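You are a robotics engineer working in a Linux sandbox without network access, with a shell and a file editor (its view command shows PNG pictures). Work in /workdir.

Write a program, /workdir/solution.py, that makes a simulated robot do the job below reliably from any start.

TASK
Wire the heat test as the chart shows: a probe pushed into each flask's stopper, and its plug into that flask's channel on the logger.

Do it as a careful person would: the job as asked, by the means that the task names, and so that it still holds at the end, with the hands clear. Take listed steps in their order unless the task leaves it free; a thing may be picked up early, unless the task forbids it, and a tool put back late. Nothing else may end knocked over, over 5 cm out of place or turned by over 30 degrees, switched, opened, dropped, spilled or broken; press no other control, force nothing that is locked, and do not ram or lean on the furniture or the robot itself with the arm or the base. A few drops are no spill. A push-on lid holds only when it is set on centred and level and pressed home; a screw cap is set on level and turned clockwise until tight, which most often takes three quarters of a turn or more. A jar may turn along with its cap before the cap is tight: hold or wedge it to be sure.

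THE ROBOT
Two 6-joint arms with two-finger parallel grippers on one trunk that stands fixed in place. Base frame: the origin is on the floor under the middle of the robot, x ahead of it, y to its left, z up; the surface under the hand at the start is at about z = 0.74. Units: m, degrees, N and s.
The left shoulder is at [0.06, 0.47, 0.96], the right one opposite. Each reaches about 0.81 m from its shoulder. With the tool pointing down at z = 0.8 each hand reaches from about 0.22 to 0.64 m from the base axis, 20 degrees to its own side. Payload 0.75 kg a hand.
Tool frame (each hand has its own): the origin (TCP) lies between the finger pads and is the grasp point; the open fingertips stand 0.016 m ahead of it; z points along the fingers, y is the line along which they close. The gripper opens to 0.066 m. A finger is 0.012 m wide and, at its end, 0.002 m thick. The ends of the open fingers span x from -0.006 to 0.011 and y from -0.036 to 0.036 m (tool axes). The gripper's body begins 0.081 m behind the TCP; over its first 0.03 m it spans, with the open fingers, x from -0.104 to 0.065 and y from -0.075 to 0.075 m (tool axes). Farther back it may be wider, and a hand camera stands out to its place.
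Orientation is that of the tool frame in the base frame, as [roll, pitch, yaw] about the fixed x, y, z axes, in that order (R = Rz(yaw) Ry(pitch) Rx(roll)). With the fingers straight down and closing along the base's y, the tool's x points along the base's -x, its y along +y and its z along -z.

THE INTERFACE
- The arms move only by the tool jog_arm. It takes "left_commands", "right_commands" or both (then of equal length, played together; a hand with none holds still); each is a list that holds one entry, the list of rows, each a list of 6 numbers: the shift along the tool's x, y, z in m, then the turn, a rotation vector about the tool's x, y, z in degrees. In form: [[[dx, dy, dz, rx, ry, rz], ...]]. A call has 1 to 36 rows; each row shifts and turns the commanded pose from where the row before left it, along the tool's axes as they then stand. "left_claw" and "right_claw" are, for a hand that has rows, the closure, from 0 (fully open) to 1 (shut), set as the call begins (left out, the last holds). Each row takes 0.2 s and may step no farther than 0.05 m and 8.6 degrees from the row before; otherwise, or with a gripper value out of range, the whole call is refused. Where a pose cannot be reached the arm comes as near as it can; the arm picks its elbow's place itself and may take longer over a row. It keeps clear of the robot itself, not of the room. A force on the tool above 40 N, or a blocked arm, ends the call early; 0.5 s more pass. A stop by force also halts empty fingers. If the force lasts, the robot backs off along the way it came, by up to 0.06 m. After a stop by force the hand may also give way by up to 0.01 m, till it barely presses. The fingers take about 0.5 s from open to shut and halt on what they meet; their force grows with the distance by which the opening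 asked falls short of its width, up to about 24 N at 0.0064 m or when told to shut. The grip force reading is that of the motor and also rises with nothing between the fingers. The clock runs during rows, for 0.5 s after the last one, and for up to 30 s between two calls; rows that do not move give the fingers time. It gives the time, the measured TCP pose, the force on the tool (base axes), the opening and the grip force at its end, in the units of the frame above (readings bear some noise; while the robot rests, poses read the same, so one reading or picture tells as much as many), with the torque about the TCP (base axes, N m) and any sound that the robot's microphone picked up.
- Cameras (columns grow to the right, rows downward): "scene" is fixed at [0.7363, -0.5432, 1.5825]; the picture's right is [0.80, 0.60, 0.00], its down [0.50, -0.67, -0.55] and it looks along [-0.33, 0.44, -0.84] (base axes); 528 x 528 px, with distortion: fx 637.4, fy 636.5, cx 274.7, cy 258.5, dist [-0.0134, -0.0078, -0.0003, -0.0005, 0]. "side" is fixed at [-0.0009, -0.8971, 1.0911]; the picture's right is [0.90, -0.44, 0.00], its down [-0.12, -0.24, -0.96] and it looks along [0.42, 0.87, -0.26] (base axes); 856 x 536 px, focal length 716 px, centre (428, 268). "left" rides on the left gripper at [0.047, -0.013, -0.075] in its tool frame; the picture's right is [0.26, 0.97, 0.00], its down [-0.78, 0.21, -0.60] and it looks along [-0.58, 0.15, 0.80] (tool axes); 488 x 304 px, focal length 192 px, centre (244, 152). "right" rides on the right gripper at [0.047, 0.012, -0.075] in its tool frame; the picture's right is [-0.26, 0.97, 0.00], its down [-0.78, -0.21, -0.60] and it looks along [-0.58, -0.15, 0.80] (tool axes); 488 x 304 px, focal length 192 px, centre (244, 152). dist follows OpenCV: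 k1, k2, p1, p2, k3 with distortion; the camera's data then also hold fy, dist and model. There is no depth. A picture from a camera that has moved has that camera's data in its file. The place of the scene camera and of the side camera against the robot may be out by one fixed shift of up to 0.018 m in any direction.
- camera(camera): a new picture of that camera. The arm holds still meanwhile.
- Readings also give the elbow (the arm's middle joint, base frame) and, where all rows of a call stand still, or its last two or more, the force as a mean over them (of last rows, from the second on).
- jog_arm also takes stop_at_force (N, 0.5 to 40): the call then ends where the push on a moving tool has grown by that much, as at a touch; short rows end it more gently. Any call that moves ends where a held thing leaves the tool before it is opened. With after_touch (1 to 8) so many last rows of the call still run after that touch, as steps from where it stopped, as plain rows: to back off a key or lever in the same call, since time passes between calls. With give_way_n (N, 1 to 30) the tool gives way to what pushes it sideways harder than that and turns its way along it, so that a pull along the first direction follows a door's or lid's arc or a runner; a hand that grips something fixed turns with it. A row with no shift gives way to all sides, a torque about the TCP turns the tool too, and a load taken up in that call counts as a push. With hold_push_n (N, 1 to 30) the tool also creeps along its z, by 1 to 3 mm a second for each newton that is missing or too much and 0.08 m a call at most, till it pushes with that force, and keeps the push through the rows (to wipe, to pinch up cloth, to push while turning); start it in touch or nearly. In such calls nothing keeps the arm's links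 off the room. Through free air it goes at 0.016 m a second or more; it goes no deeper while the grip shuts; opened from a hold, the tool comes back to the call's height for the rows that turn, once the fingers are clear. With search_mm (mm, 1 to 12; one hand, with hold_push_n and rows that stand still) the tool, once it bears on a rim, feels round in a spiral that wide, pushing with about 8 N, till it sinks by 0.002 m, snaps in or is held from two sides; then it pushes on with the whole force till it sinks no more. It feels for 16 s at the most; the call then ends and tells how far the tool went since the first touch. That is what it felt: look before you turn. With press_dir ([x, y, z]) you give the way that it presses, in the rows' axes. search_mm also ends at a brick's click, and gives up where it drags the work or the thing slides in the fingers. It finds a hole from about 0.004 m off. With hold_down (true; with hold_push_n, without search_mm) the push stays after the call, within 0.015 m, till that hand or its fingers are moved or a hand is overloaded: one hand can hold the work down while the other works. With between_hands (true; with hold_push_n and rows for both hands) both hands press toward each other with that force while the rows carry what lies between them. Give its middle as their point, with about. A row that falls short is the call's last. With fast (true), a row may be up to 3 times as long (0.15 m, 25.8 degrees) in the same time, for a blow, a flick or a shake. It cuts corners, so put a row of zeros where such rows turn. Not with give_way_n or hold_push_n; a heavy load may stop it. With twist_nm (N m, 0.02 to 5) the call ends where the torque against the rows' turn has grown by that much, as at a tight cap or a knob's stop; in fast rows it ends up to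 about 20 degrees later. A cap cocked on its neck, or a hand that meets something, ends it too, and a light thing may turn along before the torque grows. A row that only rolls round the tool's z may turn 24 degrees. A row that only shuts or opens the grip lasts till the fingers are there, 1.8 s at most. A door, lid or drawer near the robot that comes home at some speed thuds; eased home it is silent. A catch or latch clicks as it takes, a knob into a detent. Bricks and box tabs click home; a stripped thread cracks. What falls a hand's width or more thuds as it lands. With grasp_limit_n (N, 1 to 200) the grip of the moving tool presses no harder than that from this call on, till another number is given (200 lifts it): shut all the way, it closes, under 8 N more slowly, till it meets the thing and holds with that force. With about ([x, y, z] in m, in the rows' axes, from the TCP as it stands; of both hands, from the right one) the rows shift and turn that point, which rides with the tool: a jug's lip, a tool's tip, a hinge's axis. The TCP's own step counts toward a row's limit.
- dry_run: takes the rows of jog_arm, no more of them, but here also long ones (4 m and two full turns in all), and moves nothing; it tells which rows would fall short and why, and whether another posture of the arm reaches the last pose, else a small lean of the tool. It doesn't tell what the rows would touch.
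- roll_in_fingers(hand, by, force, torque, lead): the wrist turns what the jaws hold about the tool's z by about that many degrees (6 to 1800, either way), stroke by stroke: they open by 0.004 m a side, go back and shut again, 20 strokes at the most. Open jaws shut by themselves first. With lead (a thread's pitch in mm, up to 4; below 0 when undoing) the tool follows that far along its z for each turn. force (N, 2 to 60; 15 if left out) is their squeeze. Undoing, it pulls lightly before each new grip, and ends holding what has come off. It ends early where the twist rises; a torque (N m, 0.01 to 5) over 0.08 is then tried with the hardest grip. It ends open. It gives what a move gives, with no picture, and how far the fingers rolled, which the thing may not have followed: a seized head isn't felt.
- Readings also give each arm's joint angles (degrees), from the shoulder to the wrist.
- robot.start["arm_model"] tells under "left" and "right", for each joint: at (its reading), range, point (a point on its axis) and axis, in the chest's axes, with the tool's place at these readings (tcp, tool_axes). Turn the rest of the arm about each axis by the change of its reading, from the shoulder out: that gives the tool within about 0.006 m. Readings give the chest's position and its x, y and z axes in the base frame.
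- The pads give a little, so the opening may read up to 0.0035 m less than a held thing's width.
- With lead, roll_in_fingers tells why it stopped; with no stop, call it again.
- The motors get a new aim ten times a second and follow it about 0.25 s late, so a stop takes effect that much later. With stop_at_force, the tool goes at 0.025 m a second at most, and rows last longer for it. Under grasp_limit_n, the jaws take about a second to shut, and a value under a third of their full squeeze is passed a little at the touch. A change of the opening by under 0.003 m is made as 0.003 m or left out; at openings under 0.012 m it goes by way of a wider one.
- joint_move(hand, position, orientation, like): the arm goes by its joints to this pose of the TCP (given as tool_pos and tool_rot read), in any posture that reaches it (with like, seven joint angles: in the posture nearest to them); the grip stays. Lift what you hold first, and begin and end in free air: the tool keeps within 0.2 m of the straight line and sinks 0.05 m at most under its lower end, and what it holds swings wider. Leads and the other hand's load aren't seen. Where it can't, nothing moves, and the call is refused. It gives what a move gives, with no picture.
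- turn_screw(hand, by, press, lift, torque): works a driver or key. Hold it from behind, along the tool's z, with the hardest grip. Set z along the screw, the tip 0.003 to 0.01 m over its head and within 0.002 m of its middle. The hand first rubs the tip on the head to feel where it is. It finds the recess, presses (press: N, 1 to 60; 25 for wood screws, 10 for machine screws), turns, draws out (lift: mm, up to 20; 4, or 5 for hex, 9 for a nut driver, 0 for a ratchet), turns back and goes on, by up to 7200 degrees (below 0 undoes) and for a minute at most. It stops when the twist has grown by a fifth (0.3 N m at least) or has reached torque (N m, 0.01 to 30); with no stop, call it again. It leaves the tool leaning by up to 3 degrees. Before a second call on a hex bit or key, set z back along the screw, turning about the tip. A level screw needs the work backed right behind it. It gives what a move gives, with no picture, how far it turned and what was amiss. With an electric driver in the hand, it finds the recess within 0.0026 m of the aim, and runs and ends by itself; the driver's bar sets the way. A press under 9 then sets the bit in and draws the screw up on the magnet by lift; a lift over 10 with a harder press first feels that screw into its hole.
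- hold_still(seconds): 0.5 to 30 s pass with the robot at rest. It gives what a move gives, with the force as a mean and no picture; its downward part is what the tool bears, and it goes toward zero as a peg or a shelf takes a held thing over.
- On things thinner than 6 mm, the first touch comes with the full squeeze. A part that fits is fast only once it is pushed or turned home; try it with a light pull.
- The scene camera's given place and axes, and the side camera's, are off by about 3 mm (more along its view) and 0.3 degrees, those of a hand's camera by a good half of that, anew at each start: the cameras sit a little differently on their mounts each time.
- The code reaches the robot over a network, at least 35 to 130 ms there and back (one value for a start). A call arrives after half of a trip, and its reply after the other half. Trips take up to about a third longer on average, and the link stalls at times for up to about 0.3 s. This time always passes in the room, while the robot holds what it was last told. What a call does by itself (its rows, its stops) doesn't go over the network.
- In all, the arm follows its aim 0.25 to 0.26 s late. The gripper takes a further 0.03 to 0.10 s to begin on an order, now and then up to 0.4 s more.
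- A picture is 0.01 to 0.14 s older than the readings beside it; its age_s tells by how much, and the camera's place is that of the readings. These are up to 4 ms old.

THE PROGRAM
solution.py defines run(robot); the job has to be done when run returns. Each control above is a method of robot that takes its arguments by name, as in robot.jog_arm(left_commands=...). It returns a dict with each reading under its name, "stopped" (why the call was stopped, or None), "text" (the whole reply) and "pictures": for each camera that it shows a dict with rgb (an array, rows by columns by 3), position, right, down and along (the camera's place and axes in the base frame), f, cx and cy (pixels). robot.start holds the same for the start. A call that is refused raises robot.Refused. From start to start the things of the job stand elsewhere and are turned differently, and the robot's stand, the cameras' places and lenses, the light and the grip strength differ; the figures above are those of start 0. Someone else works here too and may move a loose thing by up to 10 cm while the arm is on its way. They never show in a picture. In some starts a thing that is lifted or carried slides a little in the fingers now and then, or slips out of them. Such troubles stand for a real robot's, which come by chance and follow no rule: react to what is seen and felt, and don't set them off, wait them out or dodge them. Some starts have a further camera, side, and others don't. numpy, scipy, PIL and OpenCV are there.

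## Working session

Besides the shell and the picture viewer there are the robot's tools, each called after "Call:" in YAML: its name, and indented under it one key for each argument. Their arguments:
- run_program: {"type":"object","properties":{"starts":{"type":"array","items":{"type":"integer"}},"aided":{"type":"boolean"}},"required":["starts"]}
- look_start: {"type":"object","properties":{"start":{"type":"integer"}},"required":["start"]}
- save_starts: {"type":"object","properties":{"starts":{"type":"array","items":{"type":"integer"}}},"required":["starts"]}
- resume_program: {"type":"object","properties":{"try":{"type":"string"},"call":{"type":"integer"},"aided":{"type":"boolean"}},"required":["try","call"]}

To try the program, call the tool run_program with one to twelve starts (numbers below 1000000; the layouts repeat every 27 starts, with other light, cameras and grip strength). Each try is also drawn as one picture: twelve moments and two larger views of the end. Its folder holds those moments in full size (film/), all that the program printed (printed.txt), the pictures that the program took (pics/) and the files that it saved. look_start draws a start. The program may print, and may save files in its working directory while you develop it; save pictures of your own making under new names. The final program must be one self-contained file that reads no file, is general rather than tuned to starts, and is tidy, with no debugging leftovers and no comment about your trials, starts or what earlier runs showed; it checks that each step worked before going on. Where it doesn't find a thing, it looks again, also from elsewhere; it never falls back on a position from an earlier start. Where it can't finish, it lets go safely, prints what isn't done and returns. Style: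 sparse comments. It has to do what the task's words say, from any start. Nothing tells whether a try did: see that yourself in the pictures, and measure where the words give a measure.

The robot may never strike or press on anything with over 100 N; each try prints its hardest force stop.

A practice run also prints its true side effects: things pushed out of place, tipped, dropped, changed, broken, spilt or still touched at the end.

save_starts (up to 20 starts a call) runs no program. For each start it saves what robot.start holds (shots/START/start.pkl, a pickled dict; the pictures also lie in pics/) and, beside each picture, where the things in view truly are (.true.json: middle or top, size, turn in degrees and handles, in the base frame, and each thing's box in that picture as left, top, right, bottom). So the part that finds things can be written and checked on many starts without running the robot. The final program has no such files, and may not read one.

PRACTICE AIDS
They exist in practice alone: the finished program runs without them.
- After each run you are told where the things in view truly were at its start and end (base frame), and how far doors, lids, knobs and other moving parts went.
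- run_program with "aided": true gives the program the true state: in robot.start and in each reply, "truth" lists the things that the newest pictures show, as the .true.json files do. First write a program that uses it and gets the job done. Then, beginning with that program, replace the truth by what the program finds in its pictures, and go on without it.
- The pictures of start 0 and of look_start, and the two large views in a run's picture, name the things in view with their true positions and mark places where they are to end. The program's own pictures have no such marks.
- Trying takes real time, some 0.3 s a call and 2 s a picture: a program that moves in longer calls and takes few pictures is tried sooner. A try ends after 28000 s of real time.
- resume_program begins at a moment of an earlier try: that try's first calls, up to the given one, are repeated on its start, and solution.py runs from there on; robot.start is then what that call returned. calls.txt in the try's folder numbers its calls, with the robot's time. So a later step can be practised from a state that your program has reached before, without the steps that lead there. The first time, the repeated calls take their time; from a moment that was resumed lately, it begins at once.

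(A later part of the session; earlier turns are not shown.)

Call:
run_program:
  starts: [126,127,128,129,130,132,133,134,151]

```text
start 126: the program ran to its end; ended at 1123 s after 867 calls; force stops 0; side effects: none; picture: runs/040_start126/film.png
truly, at the start (base frame, m): probe lead middle [0.209, 0.091, 0.743]; temperature probe middle [0.211, 0.435, 0.747], turned -1.0 degrees; logger plug middle [0.202, -0.232, 0.747], turned 179.0 degrees; probe lead middle [0.295, -0.045, 0.743]; temperature probe middle [0.266, 0.285, 0.747], turned 5.0 degrees; logger plug middle [0.318, -0.355, 0.747], turned -175.0 degrees; probe lead middle [0.431, -0.037, 0.742]; temperature probe middle [0.427, 0.307, 0.747], turned 1.0 degrees; logger plug middle [0.433, -0.36, 0.747], turned -179.0 degrees; probe lead middle [0.345, 0.052, 0.743]; temperature probe middle [0.342, 0.384, 0.747], turned 0.0 degrees; logger plug middle [0.343, -0.259, 0.747], turned -180.0 degrees; probe lead middle [0.387, 0.032, 0.743]; temperature probe middle [0.38, 0.376, 0.747], turned 1.0 degrees; logger plug middle [0.387, -0.291, 0.747], turned -179.0 degrees; temperature logger middle [0.488, -0.107, 0.765], turned -88.0 degrees
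truly, at the end (base frame, m): probe lead middle [0.46, 0.023, 0.877]; temperature probe middle [0.495, 0.218, 0.931], turned 66.0 degrees; logger plug middle [0.458, -0.205, 0.804], turned 158.0 degrees; probe lead middle [0.496, 0.04, 0.887]; temperature probe middle [0.495, 0.086, 0.931], turned 19.0 degrees; logger plug middle [0.454, -0.129, 0.804], turned 168.0 degrees; probe lead middle [0.481, 0.168, 0.842]; temperature probe middle [0.495, 0.284, 0.931], turned 72.0 degrees; logger plug middle [0.448, -0.015, 0.804], turned -174.0 degrees; probe lead middle [0.478, 0.143, 0.899]; temperature probe middle [0.495, 0.35, 0.931], turned 28.0 degrees; logger plug middle [0.452, -0.091, 0.804], turned -170.0 degrees; probe lead middle [0.475, 0.111, 0.848]; temperature probe middle [0.495, 0.151, 0.932], turned -22.0 degrees; logger plug middle [0.45, -0.053, 0.804], turned -147.0 degrees; test flask middle [0.495, 0.35, 0.839], turned -90.0 degrees
[c867 p155] All leads are wired as the chart shows.

start 127: the program ran to its end; ended at 1158 s after 934 calls; force stops 0; side effects: none; picture: runs/040_start127/film.png
truly, at the start (base frame, m): probe lead middle [0.227, 0.009, 0.743]; temperature probe middle [0.227, 0.353, 0.747], turned 0.0 degrees; logger plug middle [0.222, -0.314, 0.747], turned 180.0 degrees; probe lead middle [0.269, 0.042, 0.743]; temperature probe middle [0.267, 0.374, 0.747], turned 0.0 degrees; logger plug middle [0.267, -0.269, 0.747], turned 180.0 degrees; probe lead middle [0.311, 0.017, 0.743]; temperature probe middle [0.311, 0.361, 0.747], turned 0.0 degrees; logger plug middle [0.309, -0.306, 0.747], turned 180.0 degrees; probe lead middle [0.349, 0.042, 0.743]; temperature probe middle [0.347, 0.374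, 0.747], turned 0.0 degrees; logger plug middle [0.347, -0.269, 0.747], turned 180.0 degrees; probe lead middle [0.388, -0.04, 0.743]; temperature probe middle [0.416, 0.303, 0.747], turned -5.0 degrees; logger plug middle [0.356, -0.362, 0.747], turned 175.0 degrees; test flask middle [0.495, 0.152, 0.839], turned -90.0 degrees
truly, at the end (base frame, m): probe lead middle [0.468, 0.01, 0.88]; temperature probe middle [0.495, 0.218, 0.931], turned 23.0 degrees; logger plug middle [0.481, -0.225, 0.804], turned 155.0 degrees; probe lead middle [0.475, 0.035, 0.863]; temperature probe middle [0.495, 0.086, 0.931], turned 117.0 degrees; logger plug middle [0.47, -0.149, 0.804], turned 166.0 degrees; probe lead middle [0.474, 0.135, 0.88]; temperature probe middle [0.496, 0.35, 0.931], turned 34.0 degrees; logger plug middle [0.465, -0.112, 0.804], turned 169.0 degrees; probe lead middle [0.482, 0.1, 0.852]; temperature probe middle [0.495, 0.152, 0.931], turned 16.0 degrees; logger plug middle [0.459, -0.074, 0.804], turned 170.0 degrees; probe lead middle [0.474, 0.158, 0.838]; temperature probe middle [0.495, 0.284, 0.931], turned -19.0 degrees; logger plug middle [0.454, -0.037, 0.804], turned 162.0 degrees; test flask middle [0.496, 0.35, 0.839], turned -90.0 degrees
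[c680 p125] Trying again with the probe for socket 4: a probe did not find its opening.
[c934 p162] All leads are wired as the chart shows.

start 128: the program ran to its end; ended at 1292 s after 969 calls; force stops 0; side effects: none; picture: runs/040_start128/film.png
truly, at the start (base frame, m): probe lead middle [0.311, -0.024, 0.743]; temperature probe middle [0.304, 0.32, 0.747], turned 1.0 degrees; logger plug middle [0.312, -0.347, 0.747], turned -179.0 degrees; probe lead middle [0.364, -0.131, 0.743]; temperature probe middle [0.36, 0.201, 0.747], turned 0.0 degrees; logger plug middle [0.364, -0.442, 0.747], turned -180.0 degrees; probe lead middle [0.395, -0.019, 0.743]; temperature probe middle [0.375, 0.324, 0.747], turned 3.0 degrees; logger plug middle [0.41, -0.342, 0.747], turned -177.0 degrees; probe lead middle [0.516, -0.186, 0.743]; temperature probe middle [0.532, 0.146, 0.747], turned -3.0 degrees; logger plug middle [0.497, -0.496, 0.747], turned 177.0 degrees; probe lead middle [0.499, -0.076, 0.743]; temperature probe middle [0.506, 0.268, 0.747], turned -2.0 degrees; logger plug middle [0.486, -0.399, 0.747], turned 178.0 degrees; test flask middle [0.595, 0.052, 0.839], turned -90.0 degrees
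truly, at the end (base frame, m): probe lead middle [0.574, -0.097, 0.882]; temperature probe middle [0.595, 0.117, 0.931], turned 8.0 degrees; logger plug middle [0.579, -0.336, 0.804], turned 136.0 degrees; probe lead middle [0.464, -0.068, 0.775]; temperature probe middle [0.334, 0.202, 0.747], turned 0.0 degrees; logger plug middle [0.578, -0.26, 0.804], turned -146.0 degrees; probe lead middle [0.579, 0.03, 0.892]; temperature probe middle [0.595, 0.25, 0.931], turned 19.0 degrees; logger plug middle [0.578, -0.222, 0.804], turned -140.0 degrees; probe lead middle [0.575, 0.047, 0.842]; temperature probe middle [0.595, 0.184, 0.931], turned 22.0 degrees; logger plug middle [0.577, -0.146, 0.804], turned 155.0 degrees; probe lead middle [0.571, -0.016, 0.847]; temperature probe middle [0.595, 0.052, 0.931], turned -31.0 degrees; logger plug middle [0.578, -0.184, 0.804], turned 160.0 degrees; flask cup middle [0.44, 0.485, 0.76], turned -90.0 degrees
[c638 p126] Trying again with the probe for socket 4: the opening for a probe is out of reach.
[c660 p130] Trying again with the probe for socket 4: the opening for a probe is out of reach.
[c683 p134] Trying again with the probe for socket 4: the opening for a probe is out of reach.
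[c705 p138] Trying again with the probe for socket 4: the opening for a probe is out of reach.
[c731 p142] Trying again with the probe for socket 4: the opening for a probe is out of reach.
[c758 p147] Trying again with the probe for socket 4: the opening for a probe is out of reach.
[c784 p151] Trying again with the probe for socket 4: the opening for a probe is out of reach.
[c807 p155] Trying again with the p

start 129: the program ran to its end; ended at 985 s after 791 calls; force stops 0; side effects: none; picture: runs/040_start129/film.png
truly, at the start (base frame, m): probe lead middle [0.222, -0.001, 0.743]; temperature probe middle [0.225, 0.343, 0.747], turned -1.0 degrees; logger plug middle [0.214, -0.324, 0.747], turned 179.0 degrees; probe lead middle [0.266, 0.007, 0.743]; temperature probe middle [0.271, 0.339, 0.747], turned -1.0 degrees; logger plug middle [0.258, -0.304, 0.747], turned 179.0 degrees; probe lead middle [0.308, -0.008, 0.743]; temperature probe middle [0.307, 0.336, 0.747], turned 0.0 degrees; logger plug middle [0.307, -0.331, 0.747], turned 180.0 degrees; probe lead middle [0.35, 0.002, 0.743]; temperature probe middle [0.344, 0.334, 0.747], turned 1.0 degrees; logger plug middle [0.352, -0.309, 0.747], turned -179.0 degrees; probe lead middle [0.391, -0.008, 0.743]; temperature probe middle [0.387, 0.336, 0.747], turned 0.0 degrees; logger plug middle [0.387, -0.331, 0.747], turned 180.0 degrees; test flask middle [0.495, 0.102, 0.839], turned -90.0 degrees
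truly, at the end (base frame, m): probe lead middle [0.462, -0.043, 0.883]; temperature probe middle [0.495, 0.168, 0.931], turned 23.0 degrees; logger plug middle [0.464, -0.284, 0.804], turned 148.0 degrees; probe lead middle [0.468, -0.037, 0.873]; temperature probe middle [0.495, 0.036, 0.931], turned 22.0 degrees; logger plug middle [0.457, -0.208, 0.804], turned 158.0 degrees; probe lead middle [0.469, 0.08, 0.884]; temperature probe middle [0.496, 0.3, 0.931], turned 22.0 degrees; logger plug middle [0.454, -0.17, 0.804], turned 169.0 degrees; probe lead middle [0.469, 0.028, 0.848]; temperature probe middle [0.495, 0.102, 0.931], turned 14.0 degrees; logger plug middle [0.45, -0.132, 0.804], turned 171.0 degrees; probe lead middle [0.475, 0.104, 0.837]; temperature probe middle [0.496, 0.234, 0.931], turned 5.0 degrees; logger plug middle [0.447, -0.094, 0.804], turned 158.0 degrees; flask cup middle [0.34, 0.535, 0.76], turned -90.0 degrees
[c791 p140] All leads are wired as the chart shows.

start 130: the program ran to its end; ended at 1003 s after 787 calls; force stops 0; side effects: none; picture: runs/040_start130/film.png
truly, at the start (base frame, m): probe lead middle [0.238, -0.072, 0.743]; temperature probe middle [0.219, 0.272, 0.747], turned 3.0 degrees; logger plug middle [0.252, -0.394, 0.747], turned -177.0 degrees; probe lead middle [0.262, 0.05, 0.743]; temperature probe middle [0.267, 0.382, 0.747], turned -1.0 degrees; logger plug middle [0.255, -0.261, 0.747], turned 179.0 degrees; probe lead middle [0.384, -0.074, 0.743]; temperature probe middle [0.42, 0.267, 0.747], turned -3.0 degrees; logger plug middle [0.349, -0.395, 0.747], turned 174.0 degrees; probe lead middle [0.332, 0.063, 0.743]; temperature probe middle [0.323, 0.395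, 0.747], turned 1.0 degrees; logger plug middle [0.336, -0.248, 0.747], turned -179.0 degrees; probe lead middle [0.401, 0.091, 0.743]; temperature probe middle [0.418, 0.434, 0.747], turned -3.0 degrees; logger plug middle [0.385, -0.231, 0.747], turned 177.0 degrees; test flask middle [0.495, 0.218, 0.839], turned -90.0 degrees
truly, at the end (base frame, m): probe lead middle [0.459, 0.02, 0.854]; temperature probe middle [0.495, 0.086, 0.931], turned 20.0 degrees; logger plug middle [0.457, -0.15, 0.804], turned 163.0 degrees; probe lead middle [0.483, 0.002, 0.903]; temperature probe middle [0.495, 0.218, 0.931], turned 20.0 degrees; logger plug middle [0.456, -0.226, 0.804], turned 157.0 degrees; probe lead middle [0.478, 0.163, 0.842]; temperature probe middle [0.495, 0.284, 0.931], turned 7.0 degrees; logger plug middle [0.459, -0.036, 0.804], turned 163.0 degrees; probe lead middle [0.476, 0.134, 0.91]; temperature probe middle [0.495, 0.35, 0.931], turned 31.0 degrees; logger plug middle [0.458, -0.112, 0.804], turned 168.0 degrees; probe lead middle [0.463, 0.094, 0.846]; temperature probe middle [0.495, 0.152, 0.931], turned -24.0 degrees; logger plug middle [0.458, -0.074, 0.804], turned -149.0 degrees; test flask middle [0.495, 0.35, 0.839], turned -90.0 degrees
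[c787 p137] All leads are wired as the chart shows.

start 132: the program ran to its end; ended at 986 s after 781 calls; force stops 0; side effects: none; picture: runs/040_start132/film.png
truly, at the start (base frame, m): probe lead middle [0.225, -0.049, 0.743]; temperature probe middle [0.23, 0.295, 0.747], turned -1.0 degrees; logger plug middle [0.216, -0.372, 0.747], turned 179.0 degrees; probe lead middle [0.267, -0.003, 0.743]; temperature probe middle [0.269, 0.329, 0.747], turned -1.0 degrees; logger plug middle [0.263, -0.314, 0.747], turned 179.0 degrees; probe lead middle [0.305, -0.016, 0.743]; temperature probe middle [0.307, 0.328, 0.747], turned -1.0 degrees; logger plug middle [0.3, -0.339, 0.747], turned 179.0 degrees; probe lead middle [0.349, -0.008, 0.743]; temperature probe middle [0.347, 0.324, 0.747], turned 0.0 degrees; logger plug middle [0.347, -0.319, 0.747], turned 180.0 degrees; probe lead middle [0.42, 0.055, 0.743]; temperature probe middle [0.435, 0.399, 0.747], turned -3.0 degrees; logger plug middle [0.4, -0.267, 0.747], turned 177.0 degrees; test flask middle [0.495, 0.036, 0.839], turned -90.0 degrees
truly, at the end (base frame, m): probe lead middle [0.481, -0.047, 0.893]; temperature probe middle [0.495, 0.167, 0.931], turned 22.0 degrees; logger plug middle [0.481, -0.284, 0.804], turned 148.0 degrees; probe lead middle [0.481, -0.044, 0.861]; temperature probe middle [0.495, 0.036, 0.931], turned 21.0 degrees; logger plug middle [0.484, -0.208, 0.804], turned 159.0 degrees; probe lead middle [0.477, 0.078, 0.885]; temperature probe middle [0.495, 0.299, 0.931], turned 23.0 degrees; logger plug middle [0.485, -0.17, 0.804], turned 160.0 degrees; probe lead middle [0.479, 0.024, 0.85]; temperature probe middle [0.495, 0.102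, 0.931], turned 13.0 degrees; logger plug middle [0.486, -0.132, 0.804], turned 165.0 degrees; probe lead middle [0.483, 0.109, 0.846]; temperature probe middle [0.495, 0.234, 0.931], turned 67.0 degrees; logger plug middle [0.488, -0.094, 0.804], turned 161.0 degrees; flask cup middle [0.34, 0.535, 0.76], turned -90.0 degrees
[c781 p139] All leads are wired as the chart shows.

start 133: the program ran to its end; ended at 1124 s after 877 calls; force stops 0; side effects: none; picture: runs/040_start133/film.png
truly, at the start (base frame, m): probe lead middle [0.265, 0.126, 0.743]; temperature probe middle [0.267, 0.47, 0.747], turned -1.0 degrees; logger plug middle [0.259, -0.197, 0.747], turned 179.0 degrees; probe lead middle [0.286, 0.029, 0.743]; temperature probe middle [0.309, 0.36, 0.747], turned -4.0 degrees; logger plug middle [0.262, -0.281, 0.747], turned 176.0 degrees; probe lead middle [0.348, 0.09, 0.743]; temperature probe middle [0.35, 0.434, 0.747], turned -1.0 degrees; logger plug middle [0.343, -0.233, 0.747], turned 179.0 degrees; probe lead middle [0.443, 0.168, 0.743]; temperature probe middle [0.491, 0.496, 0.747], turned -8.0 degrees; logger plug middle [0.395, -0.14, 0.747], turned 171.0 degrees; probe lead middle [0.457, 0.016, 0.743]; temperature probe middle [0.482, 0.36, 0.747], turned -6.0 degrees; logger plug middle [0.427, -0.305, 0.747], turned 175.0 degrees; test flask middle [0.545, 0.202, 0.839], turned -90.0 degrees
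truly, at the end (base frame, m): probe lead middle [0.502, 0.075, 0.874]; temperature probe middle [0.546, 0.268, 0.932], turned 17.0 degrees; logger plug middle [0.485, -0.151, 0.804], turned 156.0 degrees; probe lead middle [0.531, 0.089, 0.871]; temperature probe middle [0.545, 0.136, 0.931], turned 24.0 degrees; logger plug middle [0.489, -0.075, 0.804], turned 162.0 degrees; probe lead middle [0.519, 0.197, 0.872]; temperature probe middle [0.546, 0.4, 0.931], turned 37.0 degrees; logger plug middle [0.491, -0.037, 0.804], turned 164.0 degrees; probe lead middle [0.526, 0.222, 0.846]; temperature probe middle [0.546, 0.333, 0.931], turned 21.0 degrees; logger plug middle [0.494, 0.039, 0.804], turned 179.0 degrees; probe lead middle [0.507, 0.144, 0.84]; temperature probe middle [0.545, 0.202, 0.931], turned -23.0 degrees; logger plug middle [0.492, 0.001, 0.804], turned -166.0 degrees; test flask middle [0.546, 0.4, 0.839], turned -89.0 degrees
[c91 p37] Trying again with the plug for socket 1: the fingers did not close on a probe alone.
[c732 p137] Trying again with the plug for socket 6: a plug is not where it was.
[c877 p157] All leads are wired as the chart shows.

start 134: the program ran to its end; ended at 1042 s after 862 calls; force stops 0; side effects: none; picture: runs/040_start134/film.png
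truly, at the start (base frame, m): probe lead middle [0.269, -0.001, 0.743]; temperature probe middle [0.258, 0.343, 0.747], turned 1.0 degrees; logger plug middle [0.275, -0.324, 0.747], turned -179.0 degrees; probe lead middle [0.32, -0.009, 0.743]; temperature probe middle [0.321, 0.323, 0.747], turned 0.0 degrees; logger plug middle [0.316, -0.32, 0.747], turned 180.0 degrees; probe lead middle [0.364, 0.007, 0.743]; temperature probe middle [0.357, 0.349, 0.747], turned 0.0 degrees; logger plug middle [0.362, -0.313, 0.747], turned -180.0 degrees; probe lead middle [0.357, -0.105, 0.743]; temperature probe middle [0.386, 0.225, 0.747], turned -4.0 degrees; logger plug middle [0.327, -0.414, 0.747], turned 174.0 degrees; probe lead middle [0.434, -0.12, 0.743]; temperature probe middle [0.434, 0.224, 0.747], turned -1.0 degrees; logger plug middle [0.427, -0.443, 0.747], turned 179.0 degrees; temperature logger middle [0.559, -0.159, 0.765], turned -87.0 degrees
truly, at the end (base frame, m): probe lead middle [0.524, -0.028, 0.874]; temperature probe middle [0.545, 0.168, 0.931], turned 23.0 degrees; logger plug middle [0.531, -0.255, 0.804], turned 148.0 degrees; probe lead middle [0.508, 0.001, 0.832]; temperature probe middle [0.545, 0.036, 0.932], turned 121.0 degrees; logger plug middle [0.527, -0.179, 0.804], turned 155.0 degrees; probe lead middle [0.526, 0.066, 0.852]; temperature probe middle [0.545, 0.102, 0.931], turned 22.0 degrees; logger plug middle [0.522, -0.104, 0.804], turned 166.0 degrees; probe lead middle [0.527, 0.093, 0.887]; temperature probe middle [0.545, 0.3, 0.931], turned 24.0 degrees; logger plug middle [0.525, -0.141, 0.804], turned 159.0 degrees; probe lead middle [0.531, 0.121, 0.84]; temperature probe middle [0.546, 0.233, 0.931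], turned 23.0 degrees; logger plug middle [0.52, -0.066, 0.804], turned 160.0 degrees; flask cup middle [0.39, 0.535, 0.76], turned -90.0 degrees
[c640 p114] Trying again with the probe for socket 4: a probe went past its opening.
[c862 p144] All leads are wired as the chart shows.

start 151: the program ran to its end; ended at 1069 s after 923 calls; force stops 0; side effects: none; picture: runs/040_start151/film.png
truly, at the start (base frame, m): probe lead middle [0.261, 0.021, 0.743]; temperature probe middle [0.262, 0.365, 0.747], turned -1.0 degrees; logger plug middle [0.255, -0.302, 0.747], turned 179.0 degrees; probe lead middle [0.315, 0.069, 0.743]; temperature probe middle [0.309, 0.401, 0.747], turned 1.0 degrees; logger plug middle [0.318, -0.242, 0.747], turned -179.0 degrees; probe lead middle [0.358, 0.092, 0.743]; temperature probe middle [0.357, 0.436, 0.747], turned 0.0 degrees; logger plug middle [0.357, -0.231, 0.747], turned 180.0 degrees; probe lead middle [0.401, 0.075, 0.743]; temperature probe middle [0.395, 0.407, 0.747], turned 1.0 degrees; logger plug middle [0.402, -0.236, 0.747], turned -179.0 degrees; probe lead middle [0.46, -0.015, 0.743]; temperature probe middle [0.467, 0.329, 0.747], turned -2.0 degrees; logger plug middle [0.446, -0.338, 0.747], turned 178.0 degrees; test flask middle [0.545, 0.202, 0.839], turned -90.0 degrees
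truly, at the end (base frame, m): probe lead middle [0.508, 0.073, 0.878]; temperature probe middle [0.545, 0.268, 0.931], turned 13.0 degrees; logger plug middle [0.514, -0.155, 0.804], turned 159.0 degrees; probe lead middle [0.505, 0.077, 0.861]; temperature probe middle [0.545, 0.136, 0.931], turned 21.0 degrees; logger plug middle [0.507, -0.079, 0.804], turned 169.0 degrees; probe lead middle [0.522, 0.195, 0.894]; temperature probe middle [0.545, 0.399, 0.931], turned 37.0 degrees; logger plug middle [0.503, -0.041, 0.804], turned 169.0 degrees; probe lead middle [0.524, 0.164, 0.853]; temperature probe middle [0.545, 0.202, 0.931], turned 18.0 degrees; logger plug middle [0.499, -0.003, 0.804], turned 174.0 degrees; probe lead middle [0.521, 0.216, 0.841]; temperature probe middle [0.545, 0.334, 0.931], turned 36.0 degrees; logger plug middle [0.495, 0.034, 0.805], turned 178.0 degrees; test flask middle [0.545, 0.399, 0.839], turned -89.0 degrees
[c923 p147] All leads are wired as the chart shows.
```

View /workdir/runs/040_start128/film.png

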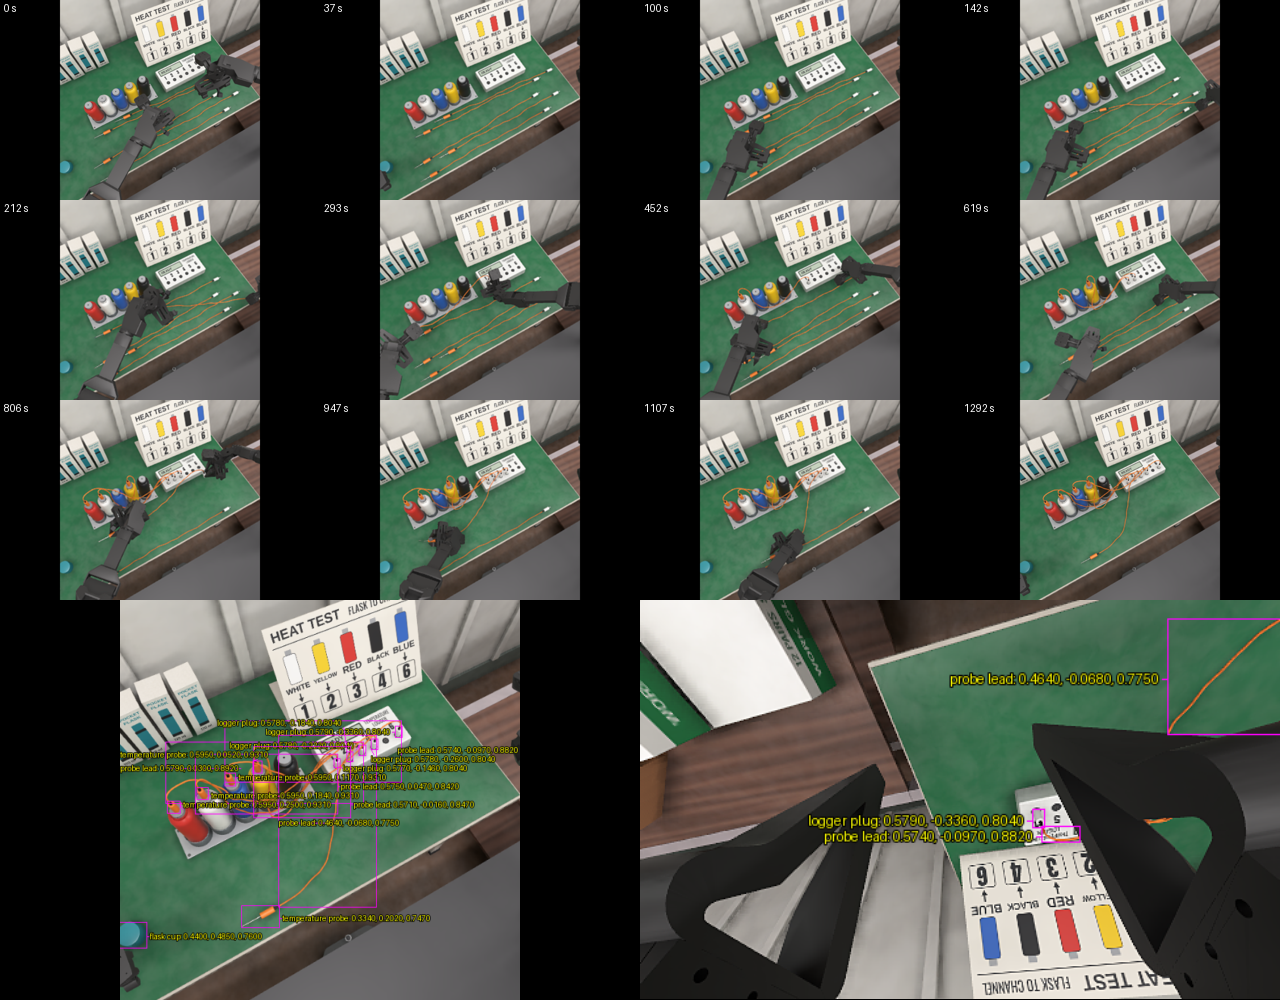

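```bash
cd /workdir; cat src/a_geom.py src/b_arm.py; grep -n "yaw\|table" runs/040_start128/out.txt | head -20
```

```text
"""Wires the heat test: each lead's plug into a logger channel, its probe into that channel's flask."""
from collections import Counter, defaultdict, namedtuple
from itertools import combinations

import cv2
import numpy as np
from scipy import ndimage
from scipy.optimize import least_squares, linear_sum_assignment
from scipy.spatial import KDTree
from scipy.spatial.transform import Rotation
from scipy.special import expit

X, Y, Z = np.eye(3)
DEG = np.pi / 180


class Trouble(Exception):
    """A step did not work out."""


def unit(v):
    return v / np.linalg.norm(v, axis=-1, keepdims=True)


def length(v):
    return np.linalg.norm(v, axis=-1)


def heading(angle):
    return np.stack([np.cos(angle), np.sin(angle), 0 * np.asarray(angle)], -1)


def wrap(angle):
    return (angle + np.pi) % (2 * np.pi) - np.pi


def turn(axis, angle):
    """Rotation matrices about one unit axis."""
    k = np.cross(np.eye(3), axis)
    angle = np.asarray(angle, float)[..., None, None]
    return np.eye(3) + np.sin(angle) * k + (1 - np.cos(angle)) * (k @ k)


def rotation(vector):
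    return Rotation.from_rotvec(vector).as_matrix()


def rotation_vector(R):
    return Rotation.from_matrix(R).as_rotvec()


def pose(p, R=np.eye(3)):
    p = np.asarray(p, float)
    T = np.zeros(np.broadcast_shapes(p.shape[:-1], R.shape[:-2]) + (4, 4))
    T[..., :3, :3], T[..., :3, 3], T[..., 3, 3] = R, p, 1
    return T


def inverse(T):
    R = np.swapaxes(T[..., :3, :3], -1, -2)
    return pose(-(R @ T[..., :3, 3:])[..., 0], R)


def apply(T, points):
    return np.asarray(points) @ np.swapaxes(T[..., :3, :3], -1, -2) + (
        T[..., None, :3, 3] if T.ndim > 2 and np.ndim(points) > 1 else T[..., :3, 3])


def shifted(T, by):
    return pose(by) @ T


def backed_off(T, height):
    """The higher tool pose from which the hand comes down without moving along its line of closing."""
    across = T[..., :3, 1]
    return shifted(T, height * unit(Z - across * across[..., 2:]))


def placed(tool_point, at, R):
    """The tool pose with orientation R that puts a point of the tool frame at a place."""
    return pose(at - R @ tool_point, R)


def aimed(yaw, tilt, bank=0.0):
    """Fingers down, then tilted forward, banked and yawed."""
    return turn(Z, yaw) @ turn(X, bank) @ turn(Y, -np.asarray(tilt)) @ np.diag([-1.0, 1, -1])


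class Kinematics:
    """Closed-form model of one arm; angles are waist, shoulder, elbow, roll, pitch, roll."""
    SIGN = np.array([-1, 1, 1, -1, 1, -1])
    FLANGE = turn(Y, np.pi / 2)

    def __init__(self, model, chest):
        moving = [i for i, (low, high) in enumerate(model['range']) if high > low]
        points = np.array(model['point'])[moving] + chest
        tool = pose(model['tcp'] + chest, np.array(model['tool_axes']).T)
        self.shoulder = points[1]
        self.links = length(np.diff([points[1], points[2], points[4], tool[:3, 3]], axis=0))
        zero = self.solve(tool) - self.SIGN * np.radians(model['at'])[moving]
        zero[[0, 3, 4, 5]] = 0
        limits = np.radians(model['range'])[moving] * self.SIGN[:, None] + zero[:, None]
        self.low, self.high = np.sort(limits).T

    def joints(self, q):
        """Elbow, wrist and tool pose."""
        q = np.moveaxis(q, -1, 0)
        R = turn(Z, q[0]) @ turn(Y, q[1])
        elbow = self.shoulder + self.links[0] * R[..., 0]
        R = R @ turn(Y, q[2])
        wrist = elbow + self.links[1] * R[..., 0]
        R = R @ turn(X, q[3]) @ turn(Y, q[4]) @ turn(X, q[5])
        return elbow, wrist, pose(wrist + self.links[2] * R[..., 0], R @ self.FLANGE)

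    def tool(self, q):
        return self.joints(q)[2]

    def solve(self, T):
        """Elbow-up angles with a positive wrist pitch; nan where the arm is too short."""
        a, b, c = self.links
        w = T[..., :3, 3] - c * T[..., :3, 2] - self.shoulder
        d = length(w)
        with np.errstate(invalid='ignore'):
            q0 = np.arctan2(w[..., 1], w[..., 0])
            q1 = -np.arcsin(w[..., 2] / d) - np.arccos((a * a + d * d - b * b) / (2 * a * d))
            q2 = np.arccos((d * d - a * a - b * b) / (2 * a * b))
            M = turn(Y, -q1 - q2) @ turn(Z, -q0) @ T[..., :3, :3] @ self.FLANGE.T
            return np.stack([q0, q1, q2, np.arctan2(M[..., 1, 0], -M[..., 2, 0]),
                             np.arccos(np.clip(M[..., 0, 0], -1, 1)),
                             np.arctan2(M[..., 0, 1], M[..., 0, 2])], -1)

    def room(self, q):
        """Least angle left before a joint limit, a straight elbow or a straight wrist."""
        room = np.minimum(np.minimum(q - self.low, self.high - q).min(-1),
                          np.minimum(q[..., 2], q[..., 4]) - 8 * DEG)
        return np.nan_to_num(room, nan=-1.0)


class Arm:
    """One arm with its calibration; poses are true poses in the base frame."""
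    OPENING = 0.066
    FRICTION = np.array([0.12, 0.72, 0.36, 0.18, 0.26, 0.08]) * DEG
    GIVE = np.array([0.2, 0.21, 0.19, 0.95, 0.39, 2.5]) * DEG  # for each N m

    def __init__(self, robot, side):
        self.robot, self.side = robot, side
        self.sign = 1 if side == 'left' else -1
        start = robot.start
        self.kin = Kinematics(start['arm_model'][side], np.array(start['chest position']))
        self.calibration = np.zeros(15)
        self.read(start)
        self.aim = self.q.copy()
        self.drag = np.zeros(6)
        self.mount = self.lens = None
        self.trail, self.offsets = [], []

    def read(self, reply):
        R = Rotation.from_euler('xyz', reply[self.side + '_tool_rot'], degrees=True).as_matrix()
        self.q = self.kin.solve(pose(reply[self.side + '_tool_pos'], R))
        self.width = reply[self.side + '_gripper_width']
        self.force = np.array(reply[self.side + '_wrist_force'])
        self.snapped = 'snap' in str(reply.get('heard'))

    def holds(self):
        return 0.0112 < self.width < 0.0155

    def losing_grip(self):
        """Whether the pads have come past the widest line of the round part between them."""
        return self.width < 0.01225

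    def tool(self, q=None, calibration=None):
        c = self.calibration if calibration is None else calibration
        return shifted(self.kin.tool((self.q if q is None else q) + c[:6]), c[6:9])

    def eye(self, calibration=None):
        """The camera's pose in the tool frame."""
        c = self.calibration if calibration is None else calibration
        return self.mount @ pose(c[9:12], rotation(c[12:]))

    def solve(self, T):
        return self.kin.solve(shifted(T, -self.calibration[6:9])) - self.calibration[:6]

    def send(self, aims, width=None):
        """Play a list of commanded joint angles."""
        options = {} if width is None else {self.side + '_claw': float(np.clip(1 - width / self.OPENING, 0, 1))}
        for first in range(0, len(aims), 36):
            part = np.array(aims[first:first + 36])
            poses = self.kin.tool(np.vstack([self.aim, part]))
            steps = inverse(poses[:-1]) @ poses[1:]
            rows = np.hstack([steps[:, :3, 3], rotation_vector(steps[:, :3, :3]) / DEG])
            lead = self.aim - self.q
            try:
                reply = self.robot.jog_arm(**{self.side + '_commands': [rows.tolist()]}, **options)
            except self.robot.Refused as refusal:
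                raise Trouble(f'a move was refused ({refusal})')
            self.read(reply)
            self.aim = part[-1]
            self.drag = np.clip(self.drag + self.aim - self.q - lead, -self.FRICTION, self.FRICTION)
            if reply['stopped']:
                self.aim, self.drag = self.q.copy(), np.zeros(6)
                raise Trouble(f"the {self.side} arm was stopped ({reply['stopped']})")

    def steps_to(self, q, step):
        """Joint-space steps from the present command to q."""
        count = 1
        while True:
            aims = np.linspace(self.aim, q, count + 1)
            T = self.kin.tool(aims)
            steps = inverse(T[:-1]) @ T[1:]
            need = max(length(steps[:, :3, 3]).max() / step, np.abs(aims[1] - aims[0]).max() / (8 * DEG),
                       length(rotation_vector(steps[:, :3, :3])).max() / min(7.5 * DEG, 5 * step))
            if need <= 1:
                return aims[1:]
            count = max(count + 1, int(count * need))

    def move(self, q, step=0.03, sag=None):
        """Go to joint angles, leading each joint by its friction and its sag."""
        if not self.kin.room(q) > -6 * DEG:
            raise Trouble(f'a pose is out of reach of the {self.side} arm')
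        error = q - self.q
        drag = self.drag + (np.sign(error) * self.FRICTION - self.drag) * np.minimum(abs(error) / (0.1 * DEG), 1)
        if sag is None:
            sag = self.sag() * (1 if abs(error).max() < 6 * DEG else 0.3)
        self.send(self.steps_to(q + drag + sag, step))
        if length(self.tool()[:3, 3] - self.tool(q)[:3, 3]) > 0.04:
            self.relax(np.clip(sag, -1.5 * DEG, 1.5 * DEG))
            raise Trouble(f'the {self.side} arm was held back')

    def glide(self, T, step=0.01):
        self.move(self.solve(T), step)

    def settle(self, T, point, within, tries=3):
        """Correct until a point of the tool frame is where this pose puts it, or the hand bears on something."""
        for _ in range(tries):
            if length(apply(self.tool(), point) - apply(T, point)) < within or self.force[2] > 9:
                break
            self.glide(T, 0.004)

    def land(self, T, point):
        """Come down to a pose in short steps, or rest lightly on what the hand meets before it."""
        sag = self.sag()
        for _ in range(7):
            gap = apply(self.tool(), point) - apply(T, point)
            if length(gap) < 0.0015:
                break
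            self.glide(shifted(T, max(gap[2] - 0.0025, 0) * Z), 0.004)
            if self.force[2] > 9:
                self.relax(sag)
                break

    def sag(self):
        """How far the command leads the joints, friction aside."""
        return self.aim - self.q - self.drag

    def sag_under(self, point, force):
        """The further sag with which a point of the tool frame exerts a force."""
        levers = (apply(self.tool(self.q + 1e-5 * np.eye(6)), point) - apply(self.tool(), point)) / 1e-5
        return self.GIVE * (levers @ force)

    def relax(self, sag):
        """Take back any push that the command has built up since it had this sag."""
        self.send(self.steps_to(self.q + sag, 0.012))
        self.drag = np.zeros(6)

    def jaws(self, width):
        try:
            self.send([self.aim] * 4, width)
        except Trouble:  # fingers that scrape along something may set off a stop
            self.send([self.aim] * 4, width)

    def shoot(self):
        picture = self.robot.camera(camera=self.side)['pictures'][self.side]
        if self.mount is None:
            self.mount = inverse(self.kin.tool(self.q)) @ camera_pose(picture)
        shot = Shot(self, picture)
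        self.lens = self.lens or shot
        return shot
7:[c56 p26] table 0.741183231208004 wiring [[0, 1, 2, 3, 5], [3, 1, 4, 0, 2]] [[[0.31, 0.297], [0.366, 0.178], [0.382, 0.3], [0.511, 0.243], [0.535, 0.12]], [[0.313, -0.35], [0.364, -0.445], [0.411, -0.347], [0.487, -0.402], [0.497, -0.501]]]
22:[c79 p33] yaw -5 slack [26.] gap [0.0099]
83:[c211 p59] yaw 0 slack [34.] gap [0.0136]
126:[c289 p74] yaw 0 slack [19.] gap [0.0065]
172:[c361 p83] yaw -10 slack [26.] gap [0.0125]
213:[c438 p95] yaw 60 slack [27.] gap [0.0102]
256:[c502 p104] yaw 0 slack [27.] gap [0.0138]
297:[c576 p117] yaw 55 slack [26.] gap [0.0107]
448:[c849 p165] yaw -25 slack [25.] gap [0.0111]
494:[c916 p174] yaw 0 slack [32.] gap [0.0132]
```

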